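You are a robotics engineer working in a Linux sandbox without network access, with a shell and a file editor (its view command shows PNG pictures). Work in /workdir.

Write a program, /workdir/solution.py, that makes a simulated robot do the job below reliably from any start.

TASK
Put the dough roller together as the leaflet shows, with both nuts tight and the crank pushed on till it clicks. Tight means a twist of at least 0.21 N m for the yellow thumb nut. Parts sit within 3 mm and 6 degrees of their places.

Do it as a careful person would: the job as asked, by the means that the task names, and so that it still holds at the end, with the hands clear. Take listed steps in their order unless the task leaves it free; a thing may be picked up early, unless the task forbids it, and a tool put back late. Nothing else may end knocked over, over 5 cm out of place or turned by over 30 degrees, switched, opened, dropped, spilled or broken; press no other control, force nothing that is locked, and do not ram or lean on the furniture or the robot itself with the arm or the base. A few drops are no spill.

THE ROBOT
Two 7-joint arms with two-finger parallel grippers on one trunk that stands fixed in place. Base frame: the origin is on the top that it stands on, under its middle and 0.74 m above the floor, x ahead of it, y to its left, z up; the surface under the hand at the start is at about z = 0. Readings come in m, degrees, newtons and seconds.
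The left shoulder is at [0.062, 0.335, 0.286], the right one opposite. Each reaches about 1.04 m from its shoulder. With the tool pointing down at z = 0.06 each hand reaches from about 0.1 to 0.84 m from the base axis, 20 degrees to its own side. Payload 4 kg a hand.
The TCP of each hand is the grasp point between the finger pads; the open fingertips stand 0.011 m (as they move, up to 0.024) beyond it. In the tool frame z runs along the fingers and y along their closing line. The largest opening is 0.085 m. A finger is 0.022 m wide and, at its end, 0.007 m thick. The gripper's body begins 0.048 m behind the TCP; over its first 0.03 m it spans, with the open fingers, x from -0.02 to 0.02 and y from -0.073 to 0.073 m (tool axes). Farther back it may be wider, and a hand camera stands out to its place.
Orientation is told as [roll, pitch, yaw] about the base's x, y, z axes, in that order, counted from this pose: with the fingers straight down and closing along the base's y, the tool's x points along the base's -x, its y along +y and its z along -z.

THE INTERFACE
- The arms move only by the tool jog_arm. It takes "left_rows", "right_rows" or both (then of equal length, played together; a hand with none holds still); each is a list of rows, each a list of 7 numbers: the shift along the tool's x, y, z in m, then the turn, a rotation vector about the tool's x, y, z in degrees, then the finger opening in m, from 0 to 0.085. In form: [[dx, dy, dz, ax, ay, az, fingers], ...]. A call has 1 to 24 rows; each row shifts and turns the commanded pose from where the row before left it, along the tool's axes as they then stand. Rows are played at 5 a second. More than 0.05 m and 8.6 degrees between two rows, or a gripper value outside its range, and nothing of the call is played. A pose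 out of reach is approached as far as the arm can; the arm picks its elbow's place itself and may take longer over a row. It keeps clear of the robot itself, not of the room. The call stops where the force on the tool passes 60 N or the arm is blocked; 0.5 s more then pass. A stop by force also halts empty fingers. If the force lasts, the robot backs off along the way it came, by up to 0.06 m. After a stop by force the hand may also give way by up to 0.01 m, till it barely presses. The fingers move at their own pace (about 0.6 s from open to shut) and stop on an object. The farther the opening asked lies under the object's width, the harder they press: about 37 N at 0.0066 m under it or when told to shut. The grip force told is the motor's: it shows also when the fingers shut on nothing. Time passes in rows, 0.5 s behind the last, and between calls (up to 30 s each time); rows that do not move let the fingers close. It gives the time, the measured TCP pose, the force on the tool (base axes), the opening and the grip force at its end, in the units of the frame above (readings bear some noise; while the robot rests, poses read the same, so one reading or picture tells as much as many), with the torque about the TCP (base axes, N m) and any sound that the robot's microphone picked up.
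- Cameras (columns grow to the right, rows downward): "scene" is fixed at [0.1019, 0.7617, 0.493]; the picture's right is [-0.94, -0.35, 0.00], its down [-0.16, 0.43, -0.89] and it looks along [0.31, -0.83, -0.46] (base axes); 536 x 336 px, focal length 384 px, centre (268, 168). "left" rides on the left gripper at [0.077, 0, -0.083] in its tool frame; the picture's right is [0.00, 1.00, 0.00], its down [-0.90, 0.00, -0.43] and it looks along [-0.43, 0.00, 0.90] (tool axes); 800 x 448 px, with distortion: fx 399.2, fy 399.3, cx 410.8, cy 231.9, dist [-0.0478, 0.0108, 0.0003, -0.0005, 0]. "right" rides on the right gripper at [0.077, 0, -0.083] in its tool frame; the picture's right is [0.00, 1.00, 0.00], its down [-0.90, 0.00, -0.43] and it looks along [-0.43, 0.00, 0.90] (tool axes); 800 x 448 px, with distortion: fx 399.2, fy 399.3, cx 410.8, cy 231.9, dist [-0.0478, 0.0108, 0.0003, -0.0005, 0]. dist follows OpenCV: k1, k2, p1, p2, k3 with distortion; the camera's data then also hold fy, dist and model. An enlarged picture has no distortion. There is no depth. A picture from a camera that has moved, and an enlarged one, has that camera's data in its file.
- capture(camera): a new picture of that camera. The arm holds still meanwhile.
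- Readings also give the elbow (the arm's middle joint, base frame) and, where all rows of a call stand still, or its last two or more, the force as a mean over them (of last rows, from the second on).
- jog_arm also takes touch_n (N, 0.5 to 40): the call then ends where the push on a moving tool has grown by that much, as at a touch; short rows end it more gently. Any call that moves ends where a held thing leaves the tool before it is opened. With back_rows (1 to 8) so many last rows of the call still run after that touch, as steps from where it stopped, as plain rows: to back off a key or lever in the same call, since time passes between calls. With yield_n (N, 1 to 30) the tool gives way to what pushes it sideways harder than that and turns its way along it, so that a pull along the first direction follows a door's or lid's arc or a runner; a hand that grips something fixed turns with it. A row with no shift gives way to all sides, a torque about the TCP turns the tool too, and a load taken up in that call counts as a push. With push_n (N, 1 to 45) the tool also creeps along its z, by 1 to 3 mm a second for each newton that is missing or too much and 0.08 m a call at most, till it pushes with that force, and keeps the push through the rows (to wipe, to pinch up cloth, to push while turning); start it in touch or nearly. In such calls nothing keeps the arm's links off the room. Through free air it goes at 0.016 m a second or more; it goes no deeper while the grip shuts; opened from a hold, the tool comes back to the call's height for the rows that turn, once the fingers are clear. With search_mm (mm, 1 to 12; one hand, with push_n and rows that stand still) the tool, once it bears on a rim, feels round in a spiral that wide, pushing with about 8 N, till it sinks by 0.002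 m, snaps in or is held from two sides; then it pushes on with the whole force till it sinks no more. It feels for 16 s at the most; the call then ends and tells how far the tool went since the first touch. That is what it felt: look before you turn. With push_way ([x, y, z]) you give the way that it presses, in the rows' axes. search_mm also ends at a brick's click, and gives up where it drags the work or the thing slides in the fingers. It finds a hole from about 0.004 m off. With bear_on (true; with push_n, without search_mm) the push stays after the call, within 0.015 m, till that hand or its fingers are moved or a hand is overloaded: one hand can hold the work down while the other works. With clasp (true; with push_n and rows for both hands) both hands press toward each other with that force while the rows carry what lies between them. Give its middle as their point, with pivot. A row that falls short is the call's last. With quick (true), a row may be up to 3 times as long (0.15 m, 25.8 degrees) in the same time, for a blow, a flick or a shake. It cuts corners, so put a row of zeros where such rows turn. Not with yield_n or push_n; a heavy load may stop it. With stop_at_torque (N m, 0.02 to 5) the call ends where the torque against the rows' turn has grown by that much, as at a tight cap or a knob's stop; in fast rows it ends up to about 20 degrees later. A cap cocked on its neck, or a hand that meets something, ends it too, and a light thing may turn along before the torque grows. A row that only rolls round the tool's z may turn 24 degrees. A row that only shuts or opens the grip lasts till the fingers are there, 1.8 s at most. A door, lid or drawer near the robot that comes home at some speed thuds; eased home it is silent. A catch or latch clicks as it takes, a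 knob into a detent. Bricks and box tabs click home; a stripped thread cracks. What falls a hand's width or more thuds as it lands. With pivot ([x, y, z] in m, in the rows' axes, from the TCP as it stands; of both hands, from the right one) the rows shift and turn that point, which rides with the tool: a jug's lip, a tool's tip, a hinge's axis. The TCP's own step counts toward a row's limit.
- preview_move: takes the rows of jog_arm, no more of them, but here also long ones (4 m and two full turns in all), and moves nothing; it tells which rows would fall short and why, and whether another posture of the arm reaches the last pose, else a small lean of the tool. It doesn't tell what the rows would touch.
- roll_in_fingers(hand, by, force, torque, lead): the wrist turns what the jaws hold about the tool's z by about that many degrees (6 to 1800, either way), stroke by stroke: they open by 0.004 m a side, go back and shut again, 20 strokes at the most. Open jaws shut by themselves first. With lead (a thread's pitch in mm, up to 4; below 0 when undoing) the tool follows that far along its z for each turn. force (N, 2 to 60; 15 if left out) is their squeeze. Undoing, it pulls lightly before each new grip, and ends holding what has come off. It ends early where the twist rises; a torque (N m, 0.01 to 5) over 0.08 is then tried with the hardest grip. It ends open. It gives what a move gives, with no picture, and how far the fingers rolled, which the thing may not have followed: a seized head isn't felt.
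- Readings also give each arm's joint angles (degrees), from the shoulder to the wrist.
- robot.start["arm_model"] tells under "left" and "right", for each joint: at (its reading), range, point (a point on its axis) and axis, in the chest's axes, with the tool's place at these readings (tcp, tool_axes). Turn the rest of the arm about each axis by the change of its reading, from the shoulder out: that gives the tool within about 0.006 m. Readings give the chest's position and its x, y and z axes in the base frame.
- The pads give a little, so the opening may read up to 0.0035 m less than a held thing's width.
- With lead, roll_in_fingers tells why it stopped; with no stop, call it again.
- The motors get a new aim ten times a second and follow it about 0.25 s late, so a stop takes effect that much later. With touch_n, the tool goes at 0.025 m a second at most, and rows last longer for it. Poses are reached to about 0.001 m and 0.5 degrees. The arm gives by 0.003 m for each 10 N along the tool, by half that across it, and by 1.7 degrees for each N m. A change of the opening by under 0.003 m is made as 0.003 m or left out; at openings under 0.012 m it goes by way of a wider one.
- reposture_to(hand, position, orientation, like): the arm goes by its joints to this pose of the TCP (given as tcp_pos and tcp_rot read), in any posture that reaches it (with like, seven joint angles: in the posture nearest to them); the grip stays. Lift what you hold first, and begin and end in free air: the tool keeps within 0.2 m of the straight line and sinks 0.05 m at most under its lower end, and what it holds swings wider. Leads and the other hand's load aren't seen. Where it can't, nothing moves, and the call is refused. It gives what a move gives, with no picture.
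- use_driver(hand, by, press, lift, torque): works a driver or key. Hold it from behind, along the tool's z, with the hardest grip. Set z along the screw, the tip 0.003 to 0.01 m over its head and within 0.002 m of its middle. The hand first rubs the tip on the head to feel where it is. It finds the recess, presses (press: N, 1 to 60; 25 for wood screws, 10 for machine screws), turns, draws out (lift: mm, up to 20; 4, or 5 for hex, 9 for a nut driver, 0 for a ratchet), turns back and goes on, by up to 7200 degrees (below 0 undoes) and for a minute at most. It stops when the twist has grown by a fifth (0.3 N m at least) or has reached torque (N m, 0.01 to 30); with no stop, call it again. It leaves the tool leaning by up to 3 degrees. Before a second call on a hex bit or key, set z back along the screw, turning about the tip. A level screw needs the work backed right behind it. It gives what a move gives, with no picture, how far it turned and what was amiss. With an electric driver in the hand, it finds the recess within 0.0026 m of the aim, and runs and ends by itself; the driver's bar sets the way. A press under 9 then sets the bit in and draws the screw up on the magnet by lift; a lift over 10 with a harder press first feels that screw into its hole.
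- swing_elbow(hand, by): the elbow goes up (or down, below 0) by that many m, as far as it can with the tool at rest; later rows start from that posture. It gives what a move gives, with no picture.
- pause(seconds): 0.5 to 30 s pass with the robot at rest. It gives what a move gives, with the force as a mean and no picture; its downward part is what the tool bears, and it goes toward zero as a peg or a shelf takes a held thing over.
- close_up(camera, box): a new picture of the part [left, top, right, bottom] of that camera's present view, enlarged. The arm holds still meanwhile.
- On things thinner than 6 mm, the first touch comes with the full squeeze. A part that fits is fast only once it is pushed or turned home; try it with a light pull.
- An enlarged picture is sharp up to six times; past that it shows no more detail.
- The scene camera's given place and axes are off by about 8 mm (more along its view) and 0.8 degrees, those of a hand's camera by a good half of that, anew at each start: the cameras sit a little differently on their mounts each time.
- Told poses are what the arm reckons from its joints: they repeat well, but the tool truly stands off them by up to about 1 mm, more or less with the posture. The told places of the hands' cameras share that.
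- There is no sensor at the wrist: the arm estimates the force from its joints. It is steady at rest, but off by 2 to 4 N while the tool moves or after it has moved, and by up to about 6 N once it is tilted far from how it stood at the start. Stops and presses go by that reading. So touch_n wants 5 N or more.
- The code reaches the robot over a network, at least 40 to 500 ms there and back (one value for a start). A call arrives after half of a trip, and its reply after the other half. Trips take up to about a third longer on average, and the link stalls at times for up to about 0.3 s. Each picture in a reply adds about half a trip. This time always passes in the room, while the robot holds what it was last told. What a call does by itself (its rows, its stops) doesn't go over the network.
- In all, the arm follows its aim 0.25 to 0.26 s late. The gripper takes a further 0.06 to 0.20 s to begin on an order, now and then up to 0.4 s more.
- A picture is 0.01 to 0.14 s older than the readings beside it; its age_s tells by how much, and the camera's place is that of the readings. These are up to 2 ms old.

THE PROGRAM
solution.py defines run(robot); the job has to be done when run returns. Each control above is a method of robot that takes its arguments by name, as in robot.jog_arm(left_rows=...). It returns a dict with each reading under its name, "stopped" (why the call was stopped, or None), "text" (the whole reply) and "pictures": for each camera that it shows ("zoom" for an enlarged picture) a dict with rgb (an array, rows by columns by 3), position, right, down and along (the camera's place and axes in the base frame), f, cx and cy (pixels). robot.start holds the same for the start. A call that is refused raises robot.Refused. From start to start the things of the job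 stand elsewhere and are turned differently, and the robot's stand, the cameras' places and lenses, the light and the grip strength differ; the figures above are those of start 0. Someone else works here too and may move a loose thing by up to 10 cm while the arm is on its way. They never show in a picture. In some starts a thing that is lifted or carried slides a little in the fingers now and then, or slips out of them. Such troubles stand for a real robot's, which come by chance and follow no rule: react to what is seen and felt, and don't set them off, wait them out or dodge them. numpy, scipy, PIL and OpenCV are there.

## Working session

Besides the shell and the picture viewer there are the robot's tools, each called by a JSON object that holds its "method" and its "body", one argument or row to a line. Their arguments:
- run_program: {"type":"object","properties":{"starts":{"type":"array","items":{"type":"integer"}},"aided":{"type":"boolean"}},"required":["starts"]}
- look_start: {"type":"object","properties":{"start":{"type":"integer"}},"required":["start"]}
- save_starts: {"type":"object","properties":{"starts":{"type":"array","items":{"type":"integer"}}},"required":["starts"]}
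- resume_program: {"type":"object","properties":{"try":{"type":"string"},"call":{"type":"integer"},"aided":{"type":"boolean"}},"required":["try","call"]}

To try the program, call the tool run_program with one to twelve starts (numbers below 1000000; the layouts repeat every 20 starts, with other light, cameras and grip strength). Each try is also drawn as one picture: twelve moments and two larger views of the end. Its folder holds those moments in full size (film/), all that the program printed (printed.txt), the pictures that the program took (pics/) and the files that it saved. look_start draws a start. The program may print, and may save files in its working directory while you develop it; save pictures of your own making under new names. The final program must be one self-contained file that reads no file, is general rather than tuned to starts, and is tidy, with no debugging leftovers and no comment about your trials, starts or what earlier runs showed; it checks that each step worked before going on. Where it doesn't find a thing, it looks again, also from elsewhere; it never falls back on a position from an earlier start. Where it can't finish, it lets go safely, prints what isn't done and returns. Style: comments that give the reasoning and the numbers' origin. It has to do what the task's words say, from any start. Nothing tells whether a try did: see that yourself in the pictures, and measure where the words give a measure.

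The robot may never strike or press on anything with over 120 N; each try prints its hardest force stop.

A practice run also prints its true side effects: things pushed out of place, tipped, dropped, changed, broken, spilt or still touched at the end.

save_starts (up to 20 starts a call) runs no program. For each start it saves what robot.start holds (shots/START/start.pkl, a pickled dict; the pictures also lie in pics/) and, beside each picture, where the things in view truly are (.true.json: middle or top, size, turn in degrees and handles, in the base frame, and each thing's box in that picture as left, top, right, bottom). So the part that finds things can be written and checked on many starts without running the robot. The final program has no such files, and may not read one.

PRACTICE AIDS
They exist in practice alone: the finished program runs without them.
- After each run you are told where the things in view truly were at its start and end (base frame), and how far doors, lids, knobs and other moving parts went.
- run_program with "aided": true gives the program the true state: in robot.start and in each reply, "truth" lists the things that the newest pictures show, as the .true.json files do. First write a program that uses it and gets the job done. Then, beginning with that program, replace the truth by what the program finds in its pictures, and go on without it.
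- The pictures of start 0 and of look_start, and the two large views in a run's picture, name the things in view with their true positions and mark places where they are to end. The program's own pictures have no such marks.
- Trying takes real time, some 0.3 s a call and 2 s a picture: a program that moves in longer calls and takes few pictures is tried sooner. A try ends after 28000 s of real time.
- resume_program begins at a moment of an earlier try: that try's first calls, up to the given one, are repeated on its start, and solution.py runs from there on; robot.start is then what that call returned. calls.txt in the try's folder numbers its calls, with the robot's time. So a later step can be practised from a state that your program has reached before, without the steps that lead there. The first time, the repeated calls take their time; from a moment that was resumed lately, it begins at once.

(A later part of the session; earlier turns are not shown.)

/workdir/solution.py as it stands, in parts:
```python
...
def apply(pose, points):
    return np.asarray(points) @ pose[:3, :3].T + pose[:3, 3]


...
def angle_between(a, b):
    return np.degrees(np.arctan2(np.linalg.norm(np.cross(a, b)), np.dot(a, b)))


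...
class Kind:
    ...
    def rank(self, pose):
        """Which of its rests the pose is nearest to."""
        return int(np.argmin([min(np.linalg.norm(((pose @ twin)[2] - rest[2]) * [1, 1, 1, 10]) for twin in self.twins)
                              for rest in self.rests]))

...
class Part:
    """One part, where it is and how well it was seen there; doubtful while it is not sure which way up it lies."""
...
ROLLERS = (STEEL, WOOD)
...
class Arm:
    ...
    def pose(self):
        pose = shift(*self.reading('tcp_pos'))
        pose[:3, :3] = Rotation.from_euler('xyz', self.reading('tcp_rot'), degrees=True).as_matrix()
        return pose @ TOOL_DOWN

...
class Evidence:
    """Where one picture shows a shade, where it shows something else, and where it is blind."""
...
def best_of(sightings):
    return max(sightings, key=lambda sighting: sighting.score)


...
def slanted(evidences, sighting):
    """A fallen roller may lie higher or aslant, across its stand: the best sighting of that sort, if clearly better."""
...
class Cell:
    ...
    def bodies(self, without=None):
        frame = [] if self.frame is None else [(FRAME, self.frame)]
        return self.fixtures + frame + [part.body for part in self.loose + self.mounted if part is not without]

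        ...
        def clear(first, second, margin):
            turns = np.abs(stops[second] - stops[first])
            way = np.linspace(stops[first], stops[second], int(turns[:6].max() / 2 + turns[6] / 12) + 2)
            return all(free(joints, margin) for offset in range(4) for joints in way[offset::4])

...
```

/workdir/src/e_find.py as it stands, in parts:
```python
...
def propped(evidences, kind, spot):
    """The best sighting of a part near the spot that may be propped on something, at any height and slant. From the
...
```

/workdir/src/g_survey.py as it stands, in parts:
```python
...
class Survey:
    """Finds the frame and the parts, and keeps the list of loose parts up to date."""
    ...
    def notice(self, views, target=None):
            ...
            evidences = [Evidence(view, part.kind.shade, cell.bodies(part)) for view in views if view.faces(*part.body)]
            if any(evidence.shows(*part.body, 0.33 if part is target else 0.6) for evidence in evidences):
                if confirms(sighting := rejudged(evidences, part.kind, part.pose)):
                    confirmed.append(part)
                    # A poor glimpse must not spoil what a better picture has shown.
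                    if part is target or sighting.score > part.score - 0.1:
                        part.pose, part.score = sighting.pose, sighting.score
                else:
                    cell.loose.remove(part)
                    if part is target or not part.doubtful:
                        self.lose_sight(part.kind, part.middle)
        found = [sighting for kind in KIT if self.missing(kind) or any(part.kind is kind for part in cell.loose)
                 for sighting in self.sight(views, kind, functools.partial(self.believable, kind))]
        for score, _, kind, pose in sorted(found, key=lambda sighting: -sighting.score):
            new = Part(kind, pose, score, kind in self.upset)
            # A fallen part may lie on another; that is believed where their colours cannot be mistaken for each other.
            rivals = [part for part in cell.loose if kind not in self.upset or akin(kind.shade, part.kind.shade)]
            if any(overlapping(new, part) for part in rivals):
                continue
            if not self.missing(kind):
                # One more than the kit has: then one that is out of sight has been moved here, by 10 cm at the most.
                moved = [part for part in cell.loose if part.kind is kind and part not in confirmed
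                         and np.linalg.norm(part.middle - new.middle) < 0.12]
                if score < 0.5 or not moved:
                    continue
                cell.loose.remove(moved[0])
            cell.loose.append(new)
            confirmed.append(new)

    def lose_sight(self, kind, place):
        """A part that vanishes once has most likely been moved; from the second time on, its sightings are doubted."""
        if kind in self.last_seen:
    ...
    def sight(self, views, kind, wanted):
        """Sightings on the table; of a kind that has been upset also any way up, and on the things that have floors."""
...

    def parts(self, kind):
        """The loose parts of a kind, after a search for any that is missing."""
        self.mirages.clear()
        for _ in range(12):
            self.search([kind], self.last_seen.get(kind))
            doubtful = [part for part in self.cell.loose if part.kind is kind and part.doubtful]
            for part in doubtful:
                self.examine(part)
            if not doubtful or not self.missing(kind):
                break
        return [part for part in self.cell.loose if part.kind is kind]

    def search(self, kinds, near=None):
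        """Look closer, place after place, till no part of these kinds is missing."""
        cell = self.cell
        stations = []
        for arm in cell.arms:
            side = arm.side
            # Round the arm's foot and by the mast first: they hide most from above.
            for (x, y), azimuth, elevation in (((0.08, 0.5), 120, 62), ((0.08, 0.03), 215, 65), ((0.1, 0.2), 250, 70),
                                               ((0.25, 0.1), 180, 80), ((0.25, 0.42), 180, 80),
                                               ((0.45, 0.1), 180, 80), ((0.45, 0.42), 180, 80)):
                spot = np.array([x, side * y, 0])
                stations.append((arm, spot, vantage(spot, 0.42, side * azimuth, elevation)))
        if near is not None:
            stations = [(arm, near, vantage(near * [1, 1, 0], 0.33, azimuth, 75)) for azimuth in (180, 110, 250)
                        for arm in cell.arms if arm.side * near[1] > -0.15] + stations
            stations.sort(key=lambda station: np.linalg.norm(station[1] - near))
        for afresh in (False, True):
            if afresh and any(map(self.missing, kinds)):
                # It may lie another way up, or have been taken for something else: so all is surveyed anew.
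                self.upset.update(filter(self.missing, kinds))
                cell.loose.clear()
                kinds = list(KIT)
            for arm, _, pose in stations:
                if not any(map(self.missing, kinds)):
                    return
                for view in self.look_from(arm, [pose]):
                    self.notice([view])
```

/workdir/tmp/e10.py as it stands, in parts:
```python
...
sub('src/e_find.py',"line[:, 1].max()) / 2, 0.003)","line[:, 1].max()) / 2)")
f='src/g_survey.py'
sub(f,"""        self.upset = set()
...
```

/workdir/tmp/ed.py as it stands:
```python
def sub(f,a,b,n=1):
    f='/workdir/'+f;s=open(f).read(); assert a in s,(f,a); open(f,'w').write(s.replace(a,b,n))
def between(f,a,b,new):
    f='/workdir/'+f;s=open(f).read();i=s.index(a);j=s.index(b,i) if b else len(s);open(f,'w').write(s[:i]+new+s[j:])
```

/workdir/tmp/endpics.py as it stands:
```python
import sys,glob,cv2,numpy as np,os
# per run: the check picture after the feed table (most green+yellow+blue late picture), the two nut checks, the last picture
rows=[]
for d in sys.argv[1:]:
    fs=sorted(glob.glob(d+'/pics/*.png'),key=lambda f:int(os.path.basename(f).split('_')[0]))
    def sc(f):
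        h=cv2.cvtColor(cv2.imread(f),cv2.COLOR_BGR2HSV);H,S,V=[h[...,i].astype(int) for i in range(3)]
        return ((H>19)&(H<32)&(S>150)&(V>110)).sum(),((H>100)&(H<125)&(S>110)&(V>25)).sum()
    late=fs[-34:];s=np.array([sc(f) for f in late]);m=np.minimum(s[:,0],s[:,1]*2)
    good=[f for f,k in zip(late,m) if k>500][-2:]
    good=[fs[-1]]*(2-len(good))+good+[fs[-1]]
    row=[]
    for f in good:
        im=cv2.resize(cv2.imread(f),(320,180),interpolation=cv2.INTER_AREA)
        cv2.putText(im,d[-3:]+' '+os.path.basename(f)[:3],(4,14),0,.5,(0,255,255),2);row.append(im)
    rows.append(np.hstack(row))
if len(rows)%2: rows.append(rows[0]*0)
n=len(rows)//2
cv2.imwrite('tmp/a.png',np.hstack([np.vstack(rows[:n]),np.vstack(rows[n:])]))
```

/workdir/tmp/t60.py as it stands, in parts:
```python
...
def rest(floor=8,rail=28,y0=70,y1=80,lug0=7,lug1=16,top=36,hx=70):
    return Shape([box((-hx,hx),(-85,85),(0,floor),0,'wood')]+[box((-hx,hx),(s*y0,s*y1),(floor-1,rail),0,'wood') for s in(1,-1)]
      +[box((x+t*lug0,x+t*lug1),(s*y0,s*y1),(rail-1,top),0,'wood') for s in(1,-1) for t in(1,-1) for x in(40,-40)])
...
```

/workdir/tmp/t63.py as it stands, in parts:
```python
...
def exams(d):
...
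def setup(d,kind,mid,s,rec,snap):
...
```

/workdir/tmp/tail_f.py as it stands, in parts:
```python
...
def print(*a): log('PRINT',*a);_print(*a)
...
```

```bash
cd /workdir && cat src/b_parts.py; cat tmp/build.py; cat tmp/t63.py; cat tmp/ed.py
```

```text
# ---------------------------------------------------------------- the kit
# Sizes are in mm, measured on enlarged pictures of the parts. The frame's origin is under the middle of its foot;
# its x points away from the feed table's brackets and its -y to the crank's side.

SLOT_X, SLOT_Y = 20.0, 75.4
FOOT_TOP, SILL, POST_TOP, STUD_TOP = 14.0, 50.0, 150.0, 168.5
STUDS = [(SLOT_X - 21.6, SLOT_Y), (SLOT_X + 21.6, -SLOT_Y)]
PEG_X, PEG_Y, BRACKET_TOP, PEG_TOP = -60.4, 40.2, 89.5, 95.5
WHITE_HEIGHT, RED_HEIGHT, BLUE_HEIGHT = 26.6, 42.8, 29.1
PLATE_THICK, HANDLE_TOP, COLLAR_FACE, SHAFT_END = 7.0, 29.0, -104.5, -119.4
CRANK_ARM, HUB_LENGTH, CRANK_SEAT = 49.7, 25.0, -103.5


def frame_shape():
    solids = [box((-80, 80), (-92, 92), (1, FOOT_TOP), 1.5, 'green')]
    for side, stud in zip((1, -1), STUDS):
        post, bracket = (side * (SLOT_Y - 7), side * (SLOT_Y + 7)), (side * (PEG_Y - 6), side * (PEG_Y + 6))
        solids += [box((SLOT_X - 29.7, SLOT_X + 29.7), post, (10, SILL), 1.2, 'green'),
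                   box((SLOT_X - 29.7, SLOT_X - 13.6), post, (SILL - 2, POST_TOP), 1.2, 'green'),
                   box((SLOT_X + 13.6, SLOT_X + 29.7), post, (SILL - 2, POST_TOP), 1.2, 'green'),
                   lathe(2, (*stud, 0), [(POST_TOP, 4), (STUD_TOP - 2.6, 4), (STUD_TOP, 2.85)], 'steel'),
                   box((-70.3, -52.4), bracket, (10, BRACKET_TOP), 1.2, 'green'),
                   box((-70.3, -22.2), bracket, (BRACKET_TOP - 12, BRACKET_TOP), 1.2, 'green'),
                   lathe(2, (PEG_X, side * PEG_Y, 0), [(BRACKET_TOP, 4), (PEG_TOP - 2.1, 4), (PEG_TOP, 2.4)], 'steel')]
    return Shape(solids)


def block_shape(height, notch_below, notch_above, shade):
    """A core that slides between two posts, with a flange on either face and notches for the shafts."""
    solids = []
    for half, ys in ((18, (7.8, 11.7)), (18, (-11.7, -7.8)), (13, (-7.8, 7.8))):
        corners = [(half, 2), (half, height - 2), (half - 2, height), (half - 2, 0)]
        corners += [(8.4, height), (3.5, height - 6.5)] if notch_above else [(0, height)]
        corners += [(8.4, 0), (3.5, 6.5)] if notch_below else [(0, 0)]
        solids += [slab([(side * x, z) for x, z in corners], ys, 0, shade) for side in (1, -1)]
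        solids.append(box((-3.5, 3.5), ys, (6.5 * notch_below, height - 6.5 * notch_above), 0, shade))
    return Shape(solids)


def roller_shape(shade, long_stub):
    def turned(profile, shade='steel'):
        return lathe(1, (0, 0, 0), profile, shade)

    solids = [turned([(-62.2, 18), (-60.2, 20), (60.2, 20), (62.2, 18)], shade), turned([(62.2, 6), (89, 6)]),
              turned([(-62.2, 6), (-100 if long_stub else -89, 6)])]
    if long_stub:
        solids += [turned([(-100, 9), (COLLAR_FACE, 9)]),
                   turned([(COLLAR_FACE, 6), (SHAFT_END + 2.8, 6), (SHAFT_END, 4)])]
    # A steel end face mirrors the table, so its rim shows more clearly than its outline.
    return Shape(solids, [(1, side, (0, side * 62.2, 0), 18) for side in (1, -1)])


FRAME = frame_shape()
# The plate's rim mirrors the table, so only its top face shows an outline.
PLATE_SHAPE = Shape([box((-31, 31), (-87.5, 87.5), (PLATE_THICK - 0.3, PLATE_THICK), 0, 'steel'),
                     box((-6.3, 6.3), (-27.4, 27.4), (PLATE_THICK, PLATE_THICK + 3), 0, 'dark'),
                     box((-6.8, 6.8), (-27.5, 27.5), (PLATE_THICK - 1.5, HANDLE_TOP), 1.5, 'dark')],
                    [(2, 1, (x - SLOT_X, y, PLATE_THICK), 5.1) for x, y in STUDS])
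NUT_SHAPE = Shape([lathe(2, (0, 0, 0), [(7, 14.5), (18, 14.5)], 'yellow'),
                   lathe(2, (0, 0, 0), [(0, 9), (7, 9)], 'yellow')],
                  [(2, 1, (0, 0, 18), 4.4), (2, -1, (0, 0, 0), 4.4)])
FEED_SHAPE = Shape([box((-34, 34), (-62, 62), (0, 6), 0, 'white')]
                   + [box((-34, 28), (side * 56, side * 62), (5, 26), 0.5, 'white') for side in (1, -1)],
                   [(2, face, (-18.1, side * PEG_Y, 3 + 3 * face), 4.85) for side in (1, -1) for face in (1, -1)])
# The crank's origin is in the mouth of its hub, which opens toward +y; its arm points along -z.
CRANK_SHAPE = Shape([lathe(1, (0, 0, 0), [(0, 12), (-HUB_LENGTH, 12)], 'steel'),
                     box((-6.5, 6.5), (-HUB_LENGTH, -18), (-55.6, 0), 0.5, 'steel'),
                     lathe(1, (0, 0, -CRANK_ARM), [(-25, 8.9), (-31, 11.6), (-65, 11.6), (-71, 8.9)], 'dark')],
                    [(1, 1, (0, 0, 0), 8.2)])
# The stand on which the rollers wait, 40 mm either side of its middle: a board, two rails, and lugs beside each shaft.
# Only the board's rims are modelled, or its wood would blot out the wooden roller that lies over it.
REST_FLOOR, REST_AXIS = 8.0, 33.5
ROLLER_REST = Shape([box((side * 60, side * 70), (-85, 85), (0, REST_FLOOR), 0, 'wood') for side in (1, -1)]
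                    + [box((-70, 70), (y - 5, y + 5), (0, 28), 0, 'wood') for y in (75, -75)]
                    + [box((x - 5, x + 5), (y - 5, y + 5), (28, 36), 0, 'wood')
                       for x in (52, 28, -28, -52) for y in (75, -75)])
# The flat things on which a fallen part may stay, with the heights of their floors.
FLOORS = {FRAME: FOOT_TOP, ROLLER_REST: REST_FLOOR, PLATE_SHAPE: PLATE_THICK, FEED_SHAPE: 6.0}
# The leaflet's stand is a wedge; its origin is the middle of the sheet's lower edge, and its z runs up the sheet.
LEAFLET_LEAN = 28
LEAFLET = Shape([slab([(0, 0), (0, 300), (170, 90)], (-210, 210))])


def fingertip(opening):
    """How far the fingertips stand beyond the TCP: the fingers swing on links of 57.5 mm, 37 mm out when open."""
    return np.sqrt(0.0575 ** 2 - (opening / 2 - 0.0057) ** 2) - 0.0331


# A way to hold a part: the tool's pose in the part's axes, and the part's width between the pads.
Grip = collections.namedtuple('Grip', 'pose width')


def pinches(point, closing, width, beyond, angles=(0,), approach=(0, 0, -1)):
    """Grips across a point, with the fingertips that far beyond it, swung by these angles about the closing line."""
    grips = []
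    for angle, flip in itertools.product(angles, (0, 180)):
        pose = shift(*np.multiply(point, MM))
        pose[:3, :3] = np.column_stack([np.cross(closing, approach), closing, approach])
        pose = pose @ turn(y=angle) @ turn(z=flip) @ shift(z=beyond * MM - fingertip(width * MM))
        grips.append(Grip(pose, width * MM))
    return grips


def standing(shape, pose):
    """The pose raised or lowered till the shape touches the table."""
    return raised(pose, -apply(pose, shape.corners)[:, 2].min())


def lying(shape, *turns):
    """Poses of the shape on the table, turned by each of these rotation vectors."""
    return [standing(shape, turn(*vector)) for vector in turns]


def tipped(shape, pose, axis, angle):
    """The standing pose tipped on to an edge; None unless it would rock back even from half as far again."""
    middle = shift(*apply(pose, shape.middle))
    poses = [standing(shape, middle @ turn(*axis * angle * share) @ inv(middle) @ pose) for share in (1, 1.4, 1.5)]
    return poses[0] if apply(poses[2], shape.middle)[2] >= apply(poses[1], shape.middle)[2] else None


class Kind:
    """One sort of part.

    rests: the ways it can lie on the table, from the handiest on; twins: turns that leave it looking the same;
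    round_about: the axis about which any turn does so; grips: those it can be mounted with; spare_grips: those that
    serve to turn it over or move it."""

    def __init__(self, name, shape, rests, twins, grips, spare_grips=(), round_about=None):
        self.name, self.shape, self.rests, self.round_about = name, shape, rests, round_about
        self.twins = [np.eye(4)] + list(twins)
        self.grips, self.spare_grips = list(grips), list(spare_grips)
        # The shade that most of it has.
        self.shade = shape.shades[np.prod(shape.box_halves, axis=1).argmax()]
        cells = [np.linspace(-half, half, int(half.max() / 0.01) + 2) + middle
                 for middle, half in zip(shape.box_middles, shape.box_halves)]
        spots = np.vstack([list(itertools.product(*cell.T)) for cell in cells])
        spots = spots[np.unique(np.round(spots / 0.012), axis=0, return_index=True)[1]]
        self.balls = np.column_stack([spots, np.zeros(len(spots))])

    def offset(self, pose, other):
        """How far (m) and by how much (degrees) two poses differ, leaving out turns that change nothing."""
        distance = np.linalg.norm(apply(pose, self.shape.middle) - apply(other, self.shape.middle))
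        if self.round_about is None:
            return distance, min(np.linalg.norm(rotvec(inv(pose @ twin) @ other)) for twin in self.twins)
        axis = self.round_about
        return distance, min(angle_between((pose @ twin)[:3, axis], other[:3, axis]) for twin in self.twins)

    def same(self, pose, other, metres, degrees):
        distance, angle = self.offset(pose, other)
        return distance < metres and angle < degrees

    def rank(self, pose):
        """Which of its rests the pose is nearest to."""
        return int(np.argmin([min(np.linalg.norm(((pose @ twin)[2] - rest[2]) * [1, 1, 1, 10]) for twin in self.twins)
                              for rest in self.rests]))

    def poses_at(self, spot, rest):
        """The rest brought to that spot, at the headings worth trying; long parts need finer steps."""
        upright = tilt_of(rest) < 1
        yaws = range(0, 180 if upright and len(self.twins) > 1 else 360, 15 if self.shape.radius < 0.06 else 8)
        return [shift(*spot[:2]) @ turn(z=yaw) @ shift(*-apply(rest, self.shape.middle)[:2]) @ rest
                for yaw in ([0] if upright and self.round_about == 2 else yaws)]


class Part:
    """One part, where it is and how well it was seen there; doubtful while it is not sure which way up it lies."""

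    def __init__(self, kind, pose, score=0.0, doubtful=False):
        self.kind, self.pose, self.score, self.doubtful = kind, pose, score, doubtful

    @property
    def body(self):
        return self.kind.shape, self.pose

    @property
    def middle(self):
        return apply(self.pose, self.kind.shape.middle)

    @property
    def top(self):
        """The point of its upper side that lies over its midmost piece."""
        shape = self.kind.shape
        above = apply(self.pose, shape.box_middles[cdist(shape.box_middles, [shape.middle]).argmin()]) + 0.1 * Z
        # A hair off the vertical, the ray runs along none of the faces.
        ray = np.array([1e-4, 2e-4, -1])
        return above + ray * shape.ray_depths(shift(*-above) @ self.pose, ray[None]).min()


X, Y, Z = np.eye(3)
LEANS = (0, 10, -10, 20, -20, 30, -30)
ALL_ROUND = range(0, 360, 15)


def block_kind(shade, height, notch_below, notch_above):
    shape = block_shape(height, notch_below, notch_above, shade)
    rests = lying(shape, (0, 0, 0), (0, 90, 0), (90, 0, 0))
    if notch_below != notch_above:
        rests += lying(shape, (0, 180, 0))
    # Held by its flanges near the top, a block gets deepest into its slot before the hand meets the frame.
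    grips = pinches((0, 0, height - 8), Y, 23.4, 7, LEANS)
    middle = (0, 0, height / 2)
    # The shallower of these grips stay above a nut or a plate that lies against the block.
    spare = [grip for closing, width, beyond in ((Y, 23.4, 2), (Y, 23.4, -5), (X, 36, 1), (X, 36, -5))
             for grip in pinches(middle, closing, width, beyond, ALL_ROUND)]
    return Kind(f'{shade} block', shape, rests, [turn(z=180)], grips, spare)


def roller_kind(name, shade, long_stub):
    shape = roller_shape(shade, long_stub)
    # One that has rolled against something may still be free near one end.
    spare = [grip for y in (40, -40) for grip in pinches((0, y, 0), X, 40, 8, (*LEANS, 45, -45))]
    return Kind(name, shape, [shift(z=REST_AXIS * MM), *lying(shape, (0, 0, 0))], [] if long_stub else [turn(z=180)],
                pinches((0, 0, 0), X, 40, 10, LEANS), spare, round_about=1)


WHITE = block_kind('white', WHITE_HEIGHT, False, True)
RED = block_kind('red', RED_HEIGHT, True, True)
BLUE = block_kind('blue', BLUE_HEIGHT, True, False)
STEEL = roller_kind('steel roller', 'steel', True)
WOOD = roller_kind('wooden roller', 'wood', False)
ROLLERS = (STEEL, WOOD)
PLATE = Kind('top plate', PLATE_SHAPE, [np.eye(4)], [turn(z=180)], pinches((0, 0, 19), X, 13, 8, LEANS),
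             pinches((0, 0, 19), X, 13, 6, (40, -40, 50, -50)))
AROUND = [(np.cos(angle), np.sin(angle), 0) for angle in np.radians(range(0, 180, 30))]
NUT = Kind('thumb nut', NUT_SHAPE, lying(NUT_SHAPE, (0, 0, 0), (0, 90, 0), (0, 180, 0)),
           [turn(z=angle) for angle in range(30, 360, 30)],
           [grip for closing in AROUND for grip in pinches((0, 0, 12.5), closing, 29.5, 7)],
           [grip for closing in AROUND for z in (12.5, 9) for grip in pinches((0, 0, z), closing, 29.5, 2, ALL_ROUND)],
           round_about=2)
FEED = Kind('feed table', FEED_SHAPE, [np.eye(4)], [],
            [grip for side in (1, -1) for grip in pinches((-6, side * 59, 17), Y, 6, 8, LEANS)])
# The crank is held by its arm's faces, midway between hub and handle: then a pad pushes it on, not just friction.
CRANK = Kind('crank', CRANK_SHAPE, lying(CRANK_SHAPE, (0, -90, 0), (0, 90, 0)), [],
             [grip for up in (1, -1) for grip in pinches((0, -21.5, -25), Y, 7, 5, approach=(-up, 0, 0))],
             [grip for up in (1, -1) for grip in pinches((0, -3.5, 0), Z, 24, 5, LEANS, (-up, 0, 0))])


def at(x, y, z):
    return shift(x * MM, y * MM, z * MM)


# One of the leaflet's steps, in the frame's axes. goals: the poses that count as seated. waypoints: where, in mm from
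# the seat, the part is lined up by eye; the last one lies just outside what guides it home. slide: how many mm it may
# be left to slide down its guides, where the hand cannot follow it all the way.
Step = collections.namedtuple('Step', 'kind goals waypoints slide')
WHITE_TOP = SILL + WHITE_HEIGHT
RED_TOP = WHITE_TOP + RED_HEIGHT
# A shaft of 6 mm radius lies in a notch 6.5 mm deep.
LOWER_AXIS, UPPER_AXIS = WHITE_TOP - 0.5, RED_TOP - 0.5


def from_above(kind, x, y, z, heights, slide=0):
    return Step(kind, [at(x, y, z) @ twin for twin in kind.twins], [(0, 0, height - z) for height in heights], slide)


def block_steps(kind, z):
    """The posts guide a block once it is 10 mm between them."""
    slide = min(POST_TOP - 10 - z, 50)
    return [from_above(kind, SLOT_X, side * SLOT_Y, z, (STUD_TOP + 12, POST_TOP + 4), slide) for side in (1, -1)]


STEPS = [*block_steps(WHITE, SILL),
         from_above(STEEL, SLOT_X, 0, LOWER_AXIS, (STUD_TOP + 35, LOWER_AXIS + 24), 6),
         *block_steps(RED, WHITE_TOP),
         from_above(WOOD, SLOT_X, 0, UPPER_AXIS, (STUD_TOP + 35, UPPER_AXIS + 24), 6),
         *block_steps(BLUE, RED_TOP),
         from_above(PLATE, SLOT_X, 0, POST_TOP, (STUD_TOP + 25, STUD_TOP + 4)),
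         *[from_above(NUT, *stud, POST_TOP + PLATE_THICK, (STUD_TOP + 25, STUD_TOP + 5)) for stud in STUDS],
         # The feed table's far edge ends under the top plate, so it comes in from the near side.
         Step(FEED, [at(PEG_X + 18.1, 0, BRACKET_TOP)],
              [(-25, 0, 95), (-20, 0, 16), (0, 0, PEG_TOP + 4 - BRACKET_TOP)], 0),
         # The crank goes on at any angle.
         Step(CRANK, [at(SLOT_X, CRANK_SEAT, LOWER_AXIS) @ turn(y=angle) for angle in range(-90, 91, 5)],
              [(0, -45, 60), (0, -35, 0), (0, SHAFT_END - CRANK_SEAT - 6, 0)], 0)]
import glob,sys,pickle,base64
a=sys.argv[1:]
s=''.join(open(f).read() for f in sorted(glob.glob('/workdir/src/*.py')))
st=None
if a and a[0]=='-r':
    with open(a[1]+'/states.pkl','rb') as f:
        while True:
            tag,st=pickle.load(f)
            if tag==a[2]:break
    print('resume at call',st['n']);a=a[3:]
for f in a: s+='\n\n'+open(f).read()
if a: s+='\nSTATE='+(f'pickle.loads(base64.b64decode({base64.b64encode(pickle.dumps(st))!r}))' if st else 'None')+'\n'
open('/workdir/solution.py','w').write(s)
# the three close views of each examination in a practice log: flat fit against free fit
from st import *
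import re,time
def exams(d):
    L=open(d+'/log.txt').read().split('\n');P=[p for p in sorted(glob.glob(d+'/pics/*.png'),key=lambda f:int(os.path.basename(f).split('_')[0])) if not os.path.basename(p).startswith('000')]
    R=[r for r in records(d) if r['tag']=='notice'];k=0;shots=[];w={'l':.085,'r':.085};snap='s0'
    for i,l in enumerate(L):
        if m:=re.match(r'SNAP (\w+)',l): snap=m[1]
        if m:=re.match(r'  #\d+ t\d+ \w+ ([lr]) .* w ([\d.]+) ',l): w[m[1]]=float(m[2])/1000
        if m:=re.match(r"  #(\d+) (capture|close_up) \{'camera': '(\w)",l): shots.append((int(m[1]),m[2],m[3],w[m[3]],P[k]));k+=1
        if m:=re.match(r'EXAMINE ([a-z ]+) \[(.*?)\]',l):
            s=[x for x in shots[-3:] if x[1]=='close_up'];shots=[]
            if not s: continue
            tr=[t for t in L[i+1:i+4] if t.startswith('    TRUTH')];mid=np.array(m[2].split(),float)/1000
            tr=[(np.array(eval(re.search(r'\[.*?\]',t)[0])),t.split(']')[1]) for t in tr]
            tr=min(tr,key=lambda t:np.linalg.norm(t[0]-mid),default=None)
            yield KINDS[m[1]],mid,s,[r for r in R if r['n']<s[0][0]][-1],snap,tr
def setup(d,kind,mid,s,rec,snap):
    c=loadcell(d,snap);c.loose=[Part(KINDS[a],b) for a,b in rec['bodies']]
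    c.loose=[p for p in c.loose if not(p.kind is kind and np.linalg.norm(p.middle-mid)<.03)];views=[]
    for n,_,h,w,f in s:
        arm=c.arms[h=='r'];p=json.load(open(f[:-3]+'json'));p['rgb']=cv2.imread(f)[...,::-1]
        v=View(p,arm.optics,arm.table_hue);T=v.told@inv(CAMERA);J=arm.solve(T)
        B=np.vstack([np.vstack(arm.balls(J,w,T)) if J is not None else placed(T,hand_balls(round(w/MM))),c.other(arm).outline_balls()])
        v.robot=B[np.linalg.norm(B[:,:3]-v.told[:3,3],axis=1)>B[:,3]+.02];views.append(v)
    return c,views
if __name__=='__main__':
  for d in sys.argv[1:]:
    for kind,mid,s,rec,snap,tr in exams(d):
        c,views=setup(d,kind,mid,s,rec,snap);S=Survey(c);S.upset.add(kind);r=kind.shape.radius
        f=S.sight(views,kind,lambda spot:np.linalg.norm((spot-mid)[:2])<r+.02);t0=time.process_time()
        b=propped([Evidence(v,kind.shade,c.bodies()) for v in views],kind,mid)
        def show(x): 
            m=apply(x.pose,kind.shape.middle);rest=kind.rests[kind.rank(x.pose)];tilt=min(angle_between((x.pose@t)[2,:3],rest[2,:3]) for t in kind.twins)
            return f'{x.score:.2f}/{x.sharpness:.2f} z{m[2]*1000:.0f} t{tilt:.0f} '+(f'err{np.linalg.norm(m-tr[0])*1000:.0f}' if tr else '')
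        print(d[-3:],s[0][0],kind.name[:5],len(views),'| flat',show(best_of(f)) if f else '-','| free',show(b),'| true',(f'z{tr[0][2]*1000:.0f}',tr[1]) if tr else '',f'{time.process_time()-t0:.0f}s',flush=True)
def sub(f,a,b,n=1):
    f='/workdir/'+f;s=open(f).read(); assert a in s,(f,a); open(f,'w').write(s.replace(a,b,n))
def between(f,a,b,new):
    f='/workdir/'+f;s=open(f).read();i=s.index(a);j=s.index(b,i) if b else len(s);open(f,'w').write(s[:i]+new+s[j:])
```

```bash
cd /workdir/tmp && python3 - <<'E'
from ed import *
between('src/g_survey.py',"        cell.loose.remove(part)\n        self.upset.add(kind)\n        if found","    def parts(self, kind):",
'''        cell.loose.remove(part)
        self.upset.add(kind)
        if best := self.likeliest(views, kind, middle):
            cell.loose.append(Part(kind, best.pose, best.score))
        else:
            self.mirages[kind].append(middle)

    def likeliest(self, views, kind, middle):
        """How a part of this kind lies about that point, flat or propped on something; None if there is none."""
        def near(spot):
            return np.linalg.norm((spot - middle)[:2]) < kind.shape.radius + 0.02

        evidences = [Evidence(view, kind.shade, self.cell.bodies()) for view in views]
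        best = best_of(found) if (found := self.sight(views, kind, near)) else None
        if best and kind in ROLLERS:
            best = slanted(evidences, best)
        # A fit with more freedom always does a little better, and finds some likeness anywhere: it must do clearly so.
        least = max(best.score if best else 0, 0.28) + 0.1
        if len(views) > 1 and least < 0.75 and (leaning := propped(evidences, kind, middle)).score > least:
            return leaning if near(apply(leaning.pose, kind.shape.middle)) else best
        return best

''')
sub('src/g_survey.py','''                # It may lie another way up, or have been taken for something else: so all is surveyed anew.
                self.upset.update(filter(self.missing, kinds))
                cell.loose.clear()
''','''                # It may lie another way up, or have been taken for something else: so all that has not been seen
                # clearly is surveyed anew.
                self.upset.update(filter(self.missing, kinds))
                cell.loose = [part for part in cell.loose if part.score > 0.6]
''')
E
cd /workdir && cat > tmp/t64.py <<'E'
from t63 import *
for d in sys.argv[1:]:
    for kind,mid,s,rec,snap,tr in exams(d):
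        c,views=setup(d,kind,mid,s,rec,snap);S=Survey(c);S.upset.add(kind);t0=time.process_time()
        x=S.likeliest(views,kind,mid)
        if x:
            m=apply(x.pose,kind.shape.middle);rest=kind.rests[kind.rank(x.pose)];tilt=min(angle_between((x.pose@t)[2,:3],rest[2,:3]) for t in kind.twins)
            t=f'{x.score:.2f}/{x.sharpness:.2f} z{m[2]*1000:.0f} t{tilt:.0f} '+(f'err{np.linalg.norm(m-tr[0])*1000:.0f}' if tr else '')
        else: t='-'
        print(d[-3:],s[0][0],kind.name[:5],len(views),'|',t,'| true',(f'z{tr[0][2]*1000:.0f}',tr[1]) if tr else '',f'{time.process_time()-t0:.0f}s',flush=True)
E
cat tmp/st.py | head -30; awk 'length>120{print FILENAME": "FNR}' src/*.py; python3 tmp/build.py && python3 -c "
import importlib.util as u;s=u.spec_from_file_location('s','solution.py');m=u.module_from_spec(s);s.loader.exec_module(m);print('ok')"; ls -d runs/035_*; (timeout 900 python3 tmp/t64.py runs/035_* > tmp/t64.out 2>&1 &)
```

```text
# load a snapshot offline
from show import *
class R: Refused=Exception
def loadcell(d,tag):
    with open(d+'/states.pkl','rb') as f:
        while True:
            t,st=pickle.load(f)
            if t==tag:break
    r=R();r.start=st['start'];c=Cell(r);c.reading=dict(st['start'])
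    c.frame=st['frame'];c.set_table(st['table']);c.fixtures=[(SHAPES[a],b) for a,b in st['fixtures']]
    c.loose=[Part(KINDS[a],b) for a,b in st['loose']];c.mounted=[Part(KINDS[a],b) for a,b in st['mounted']]
    for a,(o,h,r) in zip(c.arms,st['arms']): a.optics,a.table_hue,a.order=Optics(*o),h,r;put(a,a.park)
    return c
def put(a,T,w=.04):
    r=a.cell.reading;r[a.name+'_tcp_pos']=T[:3,3];r[a.name+'_tcp_rot']=Rotation.from_matrix((T@TOOL_DOWN)[:3,:3]).as_euler('xyz',degrees=True);r[a.name+'_joint angles']=a.solve(T);r[a.name+'_grip_width']=w
def P(p,r):
    T=shift(*np.array(p)/1000);T[:3,:3]=Rotation.from_euler('xyz',r,degrees=True).as_matrix();return T@TOOL_DOWN
ok
runs/035_start120
runs/035_start121
runs/035_start122
runs/035_start123
```

{"method": "run_program", "body": {
  "starts": [500]
}}

```text
start 500: the program ran to its end; ended at 1272 s after 495 calls; force stops 0; side effects: none; picture: runs/036_start500/film.png
truly, at the start (base frame, m): white bearing block middle [0.478, 0.048, 0.013], turned 60.0 degrees; white bearing block middle [0.141, -0.175, 0.013], turned 20.0 degrees; red bearing block middle [0.195, 0.188, 0.021], turned -136.0 degrees; red bearing block middle [0.42, -0.23, 0.021], turned -102.0 degrees; blue bearing block middle [0.274, 0.334, 0.015], turned 27.0 degrees; blue bearing block middle [0.419, -0.515, 0.015], turned 158.0 degrees; steel roller middle [0.403, 0.21, 0.034], turned 13.0 degrees; wooden roller middle [0.478, 0.242, 0.034], turned 13.0 degrees; top plate middle [0.298, -0.367, 0.015], turned 10.0 degrees; feed table middle [0.469, -0.094, 0.013], turned -115.0 degrees; crank middle [0.556, -0.252, 0.012], turned -9.0 degrees; yellow thumb nut middle [0.491, -0.495, 0.009], turned 108.0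 degrees; yellow thumb nut middle [0.48, -0.222, 0.009], turned -86.0 degrees; leaflet middle [0.648, 0.027, 0.133], turned -89.0 degrees; roller rest middle [0.439, 0.233, 0.018], turned -77.0 degrees; dough roller frame middle [0.315, -0.04, 0.084], turned -90.0 degrees
truly, at the end (base frame, m): white bearing block middle [0.334, 0.036, 0.063], turned 91.0 degrees; white bearing block middle [0.335, -0.115, 0.063], turned 90.0 degrees; red bearing block middle [0.335, -0.115, 0.098], turned 90.0 degrees; red bearing block middle [0.334, 0.036, 0.098], turned -90.0 degrees; blue bearing block middle [0.335, -0.115, 0.134], turned -90.0 degrees; blue bearing block middle [0.334, 0.035, 0.134], turned -90.0 degrees; steel roller middle [0.334, -0.055, 0.076], turned -180.0 degrees; wooden roller middle [0.335, -0.04, 0.119], turned 177.0 degrees; top plate middle [0.334, -0.04, 0.165], turned 90.0 degrees; feed table middle [0.273, -0.04, 0.103], turned -90.0 degrees; crank middle [0.334, -0.179, 0.051], turned 179.0 degrees; yellow thumb nut middle [0.356, -0.115, 0.166], turned 93.0 degrees; yellow thumb nut middle [0.313, 0.035, 0.166], turned -112.0 degrees
The dough roller is put together.
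```

```bash
cd /workdir; mkdir -p bak/ctx10a && cp src/*.py bak/ctx10a/; cat tmp/t64.out; cat runs/036_start500/printed.txt; python3 tmp/endpics.py runs/036_*; cat tmp/tail_i.py
```

```text
120 189 red b 3 | 0.82/0.77 z20 t0 err0 | true ('z20', ' -161.0 90') 5s
120 228 red b 3 | 0.83/0.78 z21 t0 err1 | true ('z21', ' -60.0 180') 1s
120 287 blue  3 | 0.68/0.73 z23 t0  | true  6s
120 353 red b 3 | 0.67/0.59 z35 t0 err1 | true ('z36', ' 43.0 180') 7s
120 369 red b 3 | 0.79/0.70 z12 t0 err1 | true ('z12', ' -49.0 90') 1s
120 413 red b 3 | 0.82/0.75 z21 t0 err1 | true ('z21', ' 90.0 180') 1s
120 476 thumb 3 | 0.74/0.65 z17 t0 err0 | true ('z17', ' 35.0 0') 3s
120 539 thumb 3 | 0.68/0.59 z15 t0 err1 | true ('z15', ' -116.0 90') 2s
120 572 thumb 3 | 0.74/0.63 z9 t0 err1 | true ('z9', ' -115.0 0') 1s
120 623 thumb 3 | 0.69/0.61 z9 t0  | true  1s
120 665 thumb 3 | 0.73/0.61 z15 t0 err1 | true ('z15', ' -153.0 90') 1s
120 704 thumb 3 | 0.73/0.64 z9 t0 err0 | true ('z9', ' -81.0 0') 1s
121 178 red b 3 | 0.75/0.62 z20 t0 err1 | true ('z20', ' -178.0 90') 4s
121 221 red b 3 | 0.82/0.76 z21 t0 err1 | true ('z21', ' 90.0 180') 1s
121 253 red b 3 | 0.81/0.74 z12 t0 err1 | true ('z12', ' -100.0 90') 1s
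121 291 red b 3 | 0.83/0.78 z21 t0 err1 | true ('z21', ' -121.0 0') 1s
121 345 thumb 3 | 0.64/0.51 z17 t0 err1 | true ('z17', ' -10.0 0') 5s
121 435 red b 3 | 0.83/0.76 z12 t0 err1 | true ('z12', ' -18.0 90') 1s
121 481 red b 3 | 0.83/0.76 z21 t0 err1 | true ('z21', ' -90.0 0') 1s
121 543 blue  3 | 0.82/0.73 z12 t0 err1 | true ('z12', ' 29.0 90') 2s
121 584 blue  3 | 0.82/0.77 z15 t0 err1 | true ('z15', ' -90.0 0') 2s
121 616 blue  3 | 0.77/0.65 z12 t0 err1 | true ('z12', ' 83.0 90') 2s
121 652 blue  3 | 0.72/0.58 z18 t0 err1 | true ('z18', ' -102.0 90') 2s
121 692 blue  3 | 0.86/0.82 z15 t0 err1 | true ('z15', ' -90.0 0') 1s
121 754 crank 3 | 0.46/0.55 z29 t24 err1 | true ('z30', ' -179.0 89') 4s
121 766 crank 3 | 0.46/0.55 z29 t24 err1 | true ('z30', ' -179.0 89') 4s
121 896 crank 3 | - | true ('z30', ' -179.0 89') 3s
121 948 crank 3 | - | true ('z30', ' -179.0 89') 3s
121 1001 crank 3 | - | true ('z30', ' -179.0 89') 2s
121 1052 crank 3 | - | true ('z30', ' -179.0 89') 3s
121 1105 crank 3 | - | true ('z30', ' -179.0 89') 2s
121 1161 crank 3 | - | true ('z30', ' -179.0 89') 3s
121 1293 crank 3 | - | true ('z30', ' -179.0 89') 2s
121 1425 crank 3 | - | true ('z30', ' -179.0 89') 2s
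121 1575 crank 3 | - | true ('z30', ' -179.0 89') 4s
121 1734 thumb 3 | 0.74/0.63 z9 t0 err1 | true ('z9', ' -12.0 0') 1s
121 1745 thumb 3 | 0.73/0.61 z9 t0 err1 | true ('z9', ' 31.0 0') 1s
121 1782 thumb 3 | 0.72/0.66 z15 t0 err1 | true ('z15', ' -44.0 0') 4s
122 110 white 3 | 0.45/0.53 z13 t0 err1 | true ('z13', ' -154.0 0') 4s
122 216 red b 3 | 0.75/0.64 z12 t0 err0 | true ('z12', ' -92.0 90') 1s
122 287 red b 3 | 0.72/0.63 z26 t0 err1 | true ('z26', ' -156.0 90') 4s
122 313 red b 3 | 0.76/0.71 z26 t0 err0 | true ('z26', ' -156.0 90') 4s
122 349 red b 3 | 0.80/0.74 z21 t0  | true  1s
122 405 blue  3 | 0.70/0.65 z26 t0 err0 | true ('z26', ' -138.0 90') 6s
122 438 blue  3 | 0.83/0.80 z15 t0 err1 | true ('z15', ' 30.0 0') 2s
122 633 thumb 2 | 0.74/0.63 z9 t0 err1 | true ('z9', ' 169.0 0') 1s
122 786 thumb 2 | 0.75/0.65 z9 t0 err1 | true ('z9', ' 169.0 0') 1s
122 939 thumb 2 | 0.72/0.60 z9 t0 err1 | true ('z9', ' 169.0 0') 1s
122 1092 thumb 2 | 0.75/0.65 z9 t0 err1 | true ('z9', ' 169.0 0') 1s
122 1246 thumb 2 | 0.74/0.64 z9 t0 err1 | true ('z9', ' 169.0 0') 0s
122 1400 thumb 2 | 0.74/0.63 z9 t0 err1 | true ('z9', ' 169.0 0') 1s
122 1553 thumb 2 | 0.74/0.63 z9 t0 err1 | true ('z9', ' 169.0 0') 1s
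122 1707 thumb 2 | 0.76/0.65 z9 t0 err1 | true ('z9', ' 169.0 0') 0s
122 1861 thumb 2 | 0.75/0.65 z9 t0 err0 | true ('z9', ' 169.0 0') 0s
122 2015 thumb 2 | 0.73/0.62 z9 t0 err1 | true ('z9', ' 169.0 0') 1s
122 2169 thumb 2 | 0.74/0.64 z9 t0 err1 | true ('z9', ' 169.0 0') 1s
122 2323 thumb 2 | 0.74/0.64 z9 t0 err1 | true ('z9', ' 169.0 0') 1s
122 2375 top p 3 | - | true ('z24', ' -158.0 5') 3s
122 2388 top p 3 | 0.27/0.28 z17 t0 err49 | true ('z24', ' -158.0 5') 3s
122 2406 top p 3 | 0.32/0.28 z17 t0 err14 | true ('z25', ' -151.0 5') 4s
122 2433 top p 3 | 0.44/0.84 z27 t5 err2 | true ('z25', ' -151.0 5') 4s
122 2453 top p 3 | 0.35/0.31 z17 t0 err6 | true ('z21', ' -133.0 0') 4s
122 2498 top p 3 | 0.43/0.63 z23 t1 err3 | true ('z21', ' -133.0 0') 4s
123 208 red b 3 | 0.67/0.75 z29 t0 err1 | true ('z29', ' 76.0 0') 6s
123 293 woode 3 | 0.76/0.75 z27 t8 err2 | true ('z28', ' 116.0 82') 3s
123 348 blue  3 | 0.76/0.76 z23 t0 err2 | true ('z23', ' 2.0 0') 5s
123 405 top p 3 | 0.54/0.41 z64 t31 err4 | true ('z60', ' -37.0 33') 2s
123 417 top p 3 | 0.55/0.43 z59 t34 err1 | true ('z60', ' -37.0 33') 2s
123 432 top p 3 | 0.44/0.35 z62 t34 err4 | true ('z60', ' -37.0 33') 2s
123 454 top p 3 | 0.45/0.33 z63 t34 err7 | true ('z60', ' -37.0 33') 2s
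123 466 top p 3 | 0.48/0.37 z67 t34 err9 | true ('z60', ' -37.0 33') 2s
123 499 top p 3 | 0.41/0.32 z62 t34 err5 | true ('z60', ' -37.0 33') 2s
123 532 top p 3 | - | true ('z60', ' -37.0 33') 2s
123 618 top p 3 | - | true ('z60', ' -37.0 33') 2s
123 642 top p 3 | 0.30/0.19 z17 t0 err383 | true ('z60', ' -37.0 33') 3s
123 686 top p 3 | - | true ('z60', ' -37.0 33') 2s
123 722 top p 3 | - | true ('z60', ' -37.0 33') 2s
123 757 top p 3 | - | true ('z60', ' -37.0 33') 2s
123 822 crank 3 | 0.45/0.46 z12 t0 err1 | true ('z12', ' -130.0 89') 3s
The dough roller is put together.

# practice only: put parts down in awkward places, and see whether they are got back into a mounting grip
class Got(Exception): pass
TEST=dict(on=False,other=None)
_approach=Handling.approach
def approach(self):
    if TEST['on']: raise Got(self)
    _approach(self)
Handling.approach=approach
_best2=Planner.best
def best(self,parts,balked=False):
    if TEST['other'] is not None: parts=[p for p in parts if np.linalg.norm((p.middle-TEST['other'])[:2])>.015]
    t0=_time.process_time();plan=_best(self,parts,balked);t=plan.take
    log('PLAN',t.part.kind.name,t.arm.name,round(plan.cost,1),t.part.middle*1000,'rank',t.part.kind.rank(t.part.pose),'tilt',round(tilt_of(t.part.pose@t.grip.pose)),('DRAG',(plan.table_pose-t.part.pose)[:2,3]*1000) if not t.grip.width else 'table' if plan.goal is None else '','balked' if balked else '',f'{_time.process_time()-t0:.0f}s');return plan
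Planner.best=best
def target(cell,where,rng):
    rest=[p for s,p in cell.fixtures if s is ROLLER_REST][0]
    if where=='stand': return apply(rest,[rng.uniform(-.05,.05),rng.choice([-1,1])*rng.uniform(.03,.06),.008])
    if where=='foot': return apply(cell.frame,[rng.choice([.062,-.045]),rng.uniform(-.07,.07),.014])
    if where=='edge': return apply(cell.frame,[rng.choice([.088,-.088]),rng.uniform(-.08,.08),.014] if rng.random()<.5 else [rng.uniform(-.05,.06),rng.choice([-.1,.1]),.014])
    kind={'feed':FEED,'plate':PLATE}[where];p=[q for q in cell.loose if q.kind is kind][0]
    return apply(p.pose,[rng.uniform(-.015,.015),rng.choice([-1,1])*(.06 if kind is PLATE else .02),.007])
def trial(survey,kind,where,rng):
    cell=survey.cell;step=[s for s in STEPS if s.kind is kind][-1]
    parts=survey.parts(kind);TEST['other']=None
    plan=cheapest(Planner(cell,step,collections.Counter()).direct(p,p.pose) for p in parts)
    if plan is None: log('SKIP',kind.name);return
    h=Handling(survey,step,plan);home=h.part.pose;arm=h.arm
    try: h.pick()
    except Trouble as t:
        log('SKIP',kind.name,t);h.recover();return
    others=[p.middle for p in cell.loose if p.kind is kind]
    for z in (.03,.06,.09,.12,.16,.2):
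        done=False
        for _ in range(25):
            spot=target(cell,where,rng)
            pose=turn(z=rng.uniform(0,360))@turn(x=rng.choice([0,0,35,-35]) if kind.shape.radius<.04 else 0)@turn(y=rng.choice([0,0,35,-35]) if kind.shape.radius<.04 else 0)
            pose=shift(*(spot+[0,0,z+kind.shape.half[2]]-apply(pose,kind.shape.middle)))@pose@(turn(y=-90) if kind is CRANK else np.eye(4))
            tool=pose@inv(arm.held);J=arm.solve(tool)
            if J is not None and tool[2,2]<-.5 and cell.gap(arm,J,cell.bodies(),cell.other(arm).outline_balls(),h.grip.width+.01)>.006 and cell.passing_gap(arm,J,cell.bodies(),cell.other(arm).outline_balls())[0]>.006 and cell.route(arm,tool) is not None: done=True;break
        if done: break
    if not done: log('SKIP no pose',kind.name,where);h.set_down(home);return
    try: cell.travel(arm,tool)
    except Trouble as t: log('REAL SLIP',t);cell.settle()
    h.let_go();log('DROP',kind.name,where,spot*1000,'from',z)
    survey.upset.add(kind);survey.last_seen[kind]=arm.pose[:3,3]
    TEST['other']=others[0] if others else None;TEST['on']=True
    try: mount(survey,step)
    except Got as got:
        h=got.args[0];log('GOT',kind.name,where);TEST['on']=False;h.set_down(home if Planner(cell,step,collections.Counter()).take(h.arm,h.part,home,h.grip) else min(Planner(cell,step,collections.Counter()).layings(h.plan.take,kind.rests[-1 if kind in ROLLERS else 0]),key=lambda l:l[0])[1])
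    except Trouble as t: log('GOT NOT',kind.name,where,t);logtruth(kind.name[:4]);TEST['lost'].add(kind)
    TEST['on']=False;TEST['other']=None
def run(robot):
    try:
        cell=Cell(Spy(robot));survey=Survey(cell);survey.begin();TEST['lost']=set()
        rng=np.random.default_rng(int(abs(robot.start['left_tcp_pos'][0])*1e5))
        for step in STEPS[:3]: mount(survey,step)
        todo=[(RED,'stand'),(BLUE,'edge'),(NUT,'stand'),(RED,'foot'),(BLUE,'feed'),(NUT,'foot'),(BLUE,'stand'),(NUT,'plate'),(RED,'edge'),(CRANK,'edge'),(WOOD,'edge'),(PLATE,'edge'),(CRANK,'stand')]
        for k in rng.permutation(len(todo))[:7]:
            kind,where=todo[k]
            if kind not in TEST['lost']:
                try: trial(survey,kind,where,rng)
                except Trouble as t: log('GOT trial trouble',t);TEST['lost'].add(kind);clear_hands(cell)
        clear_hands(cell)
    except Exception: log(traceback.format_exc());print('CRASH')
```

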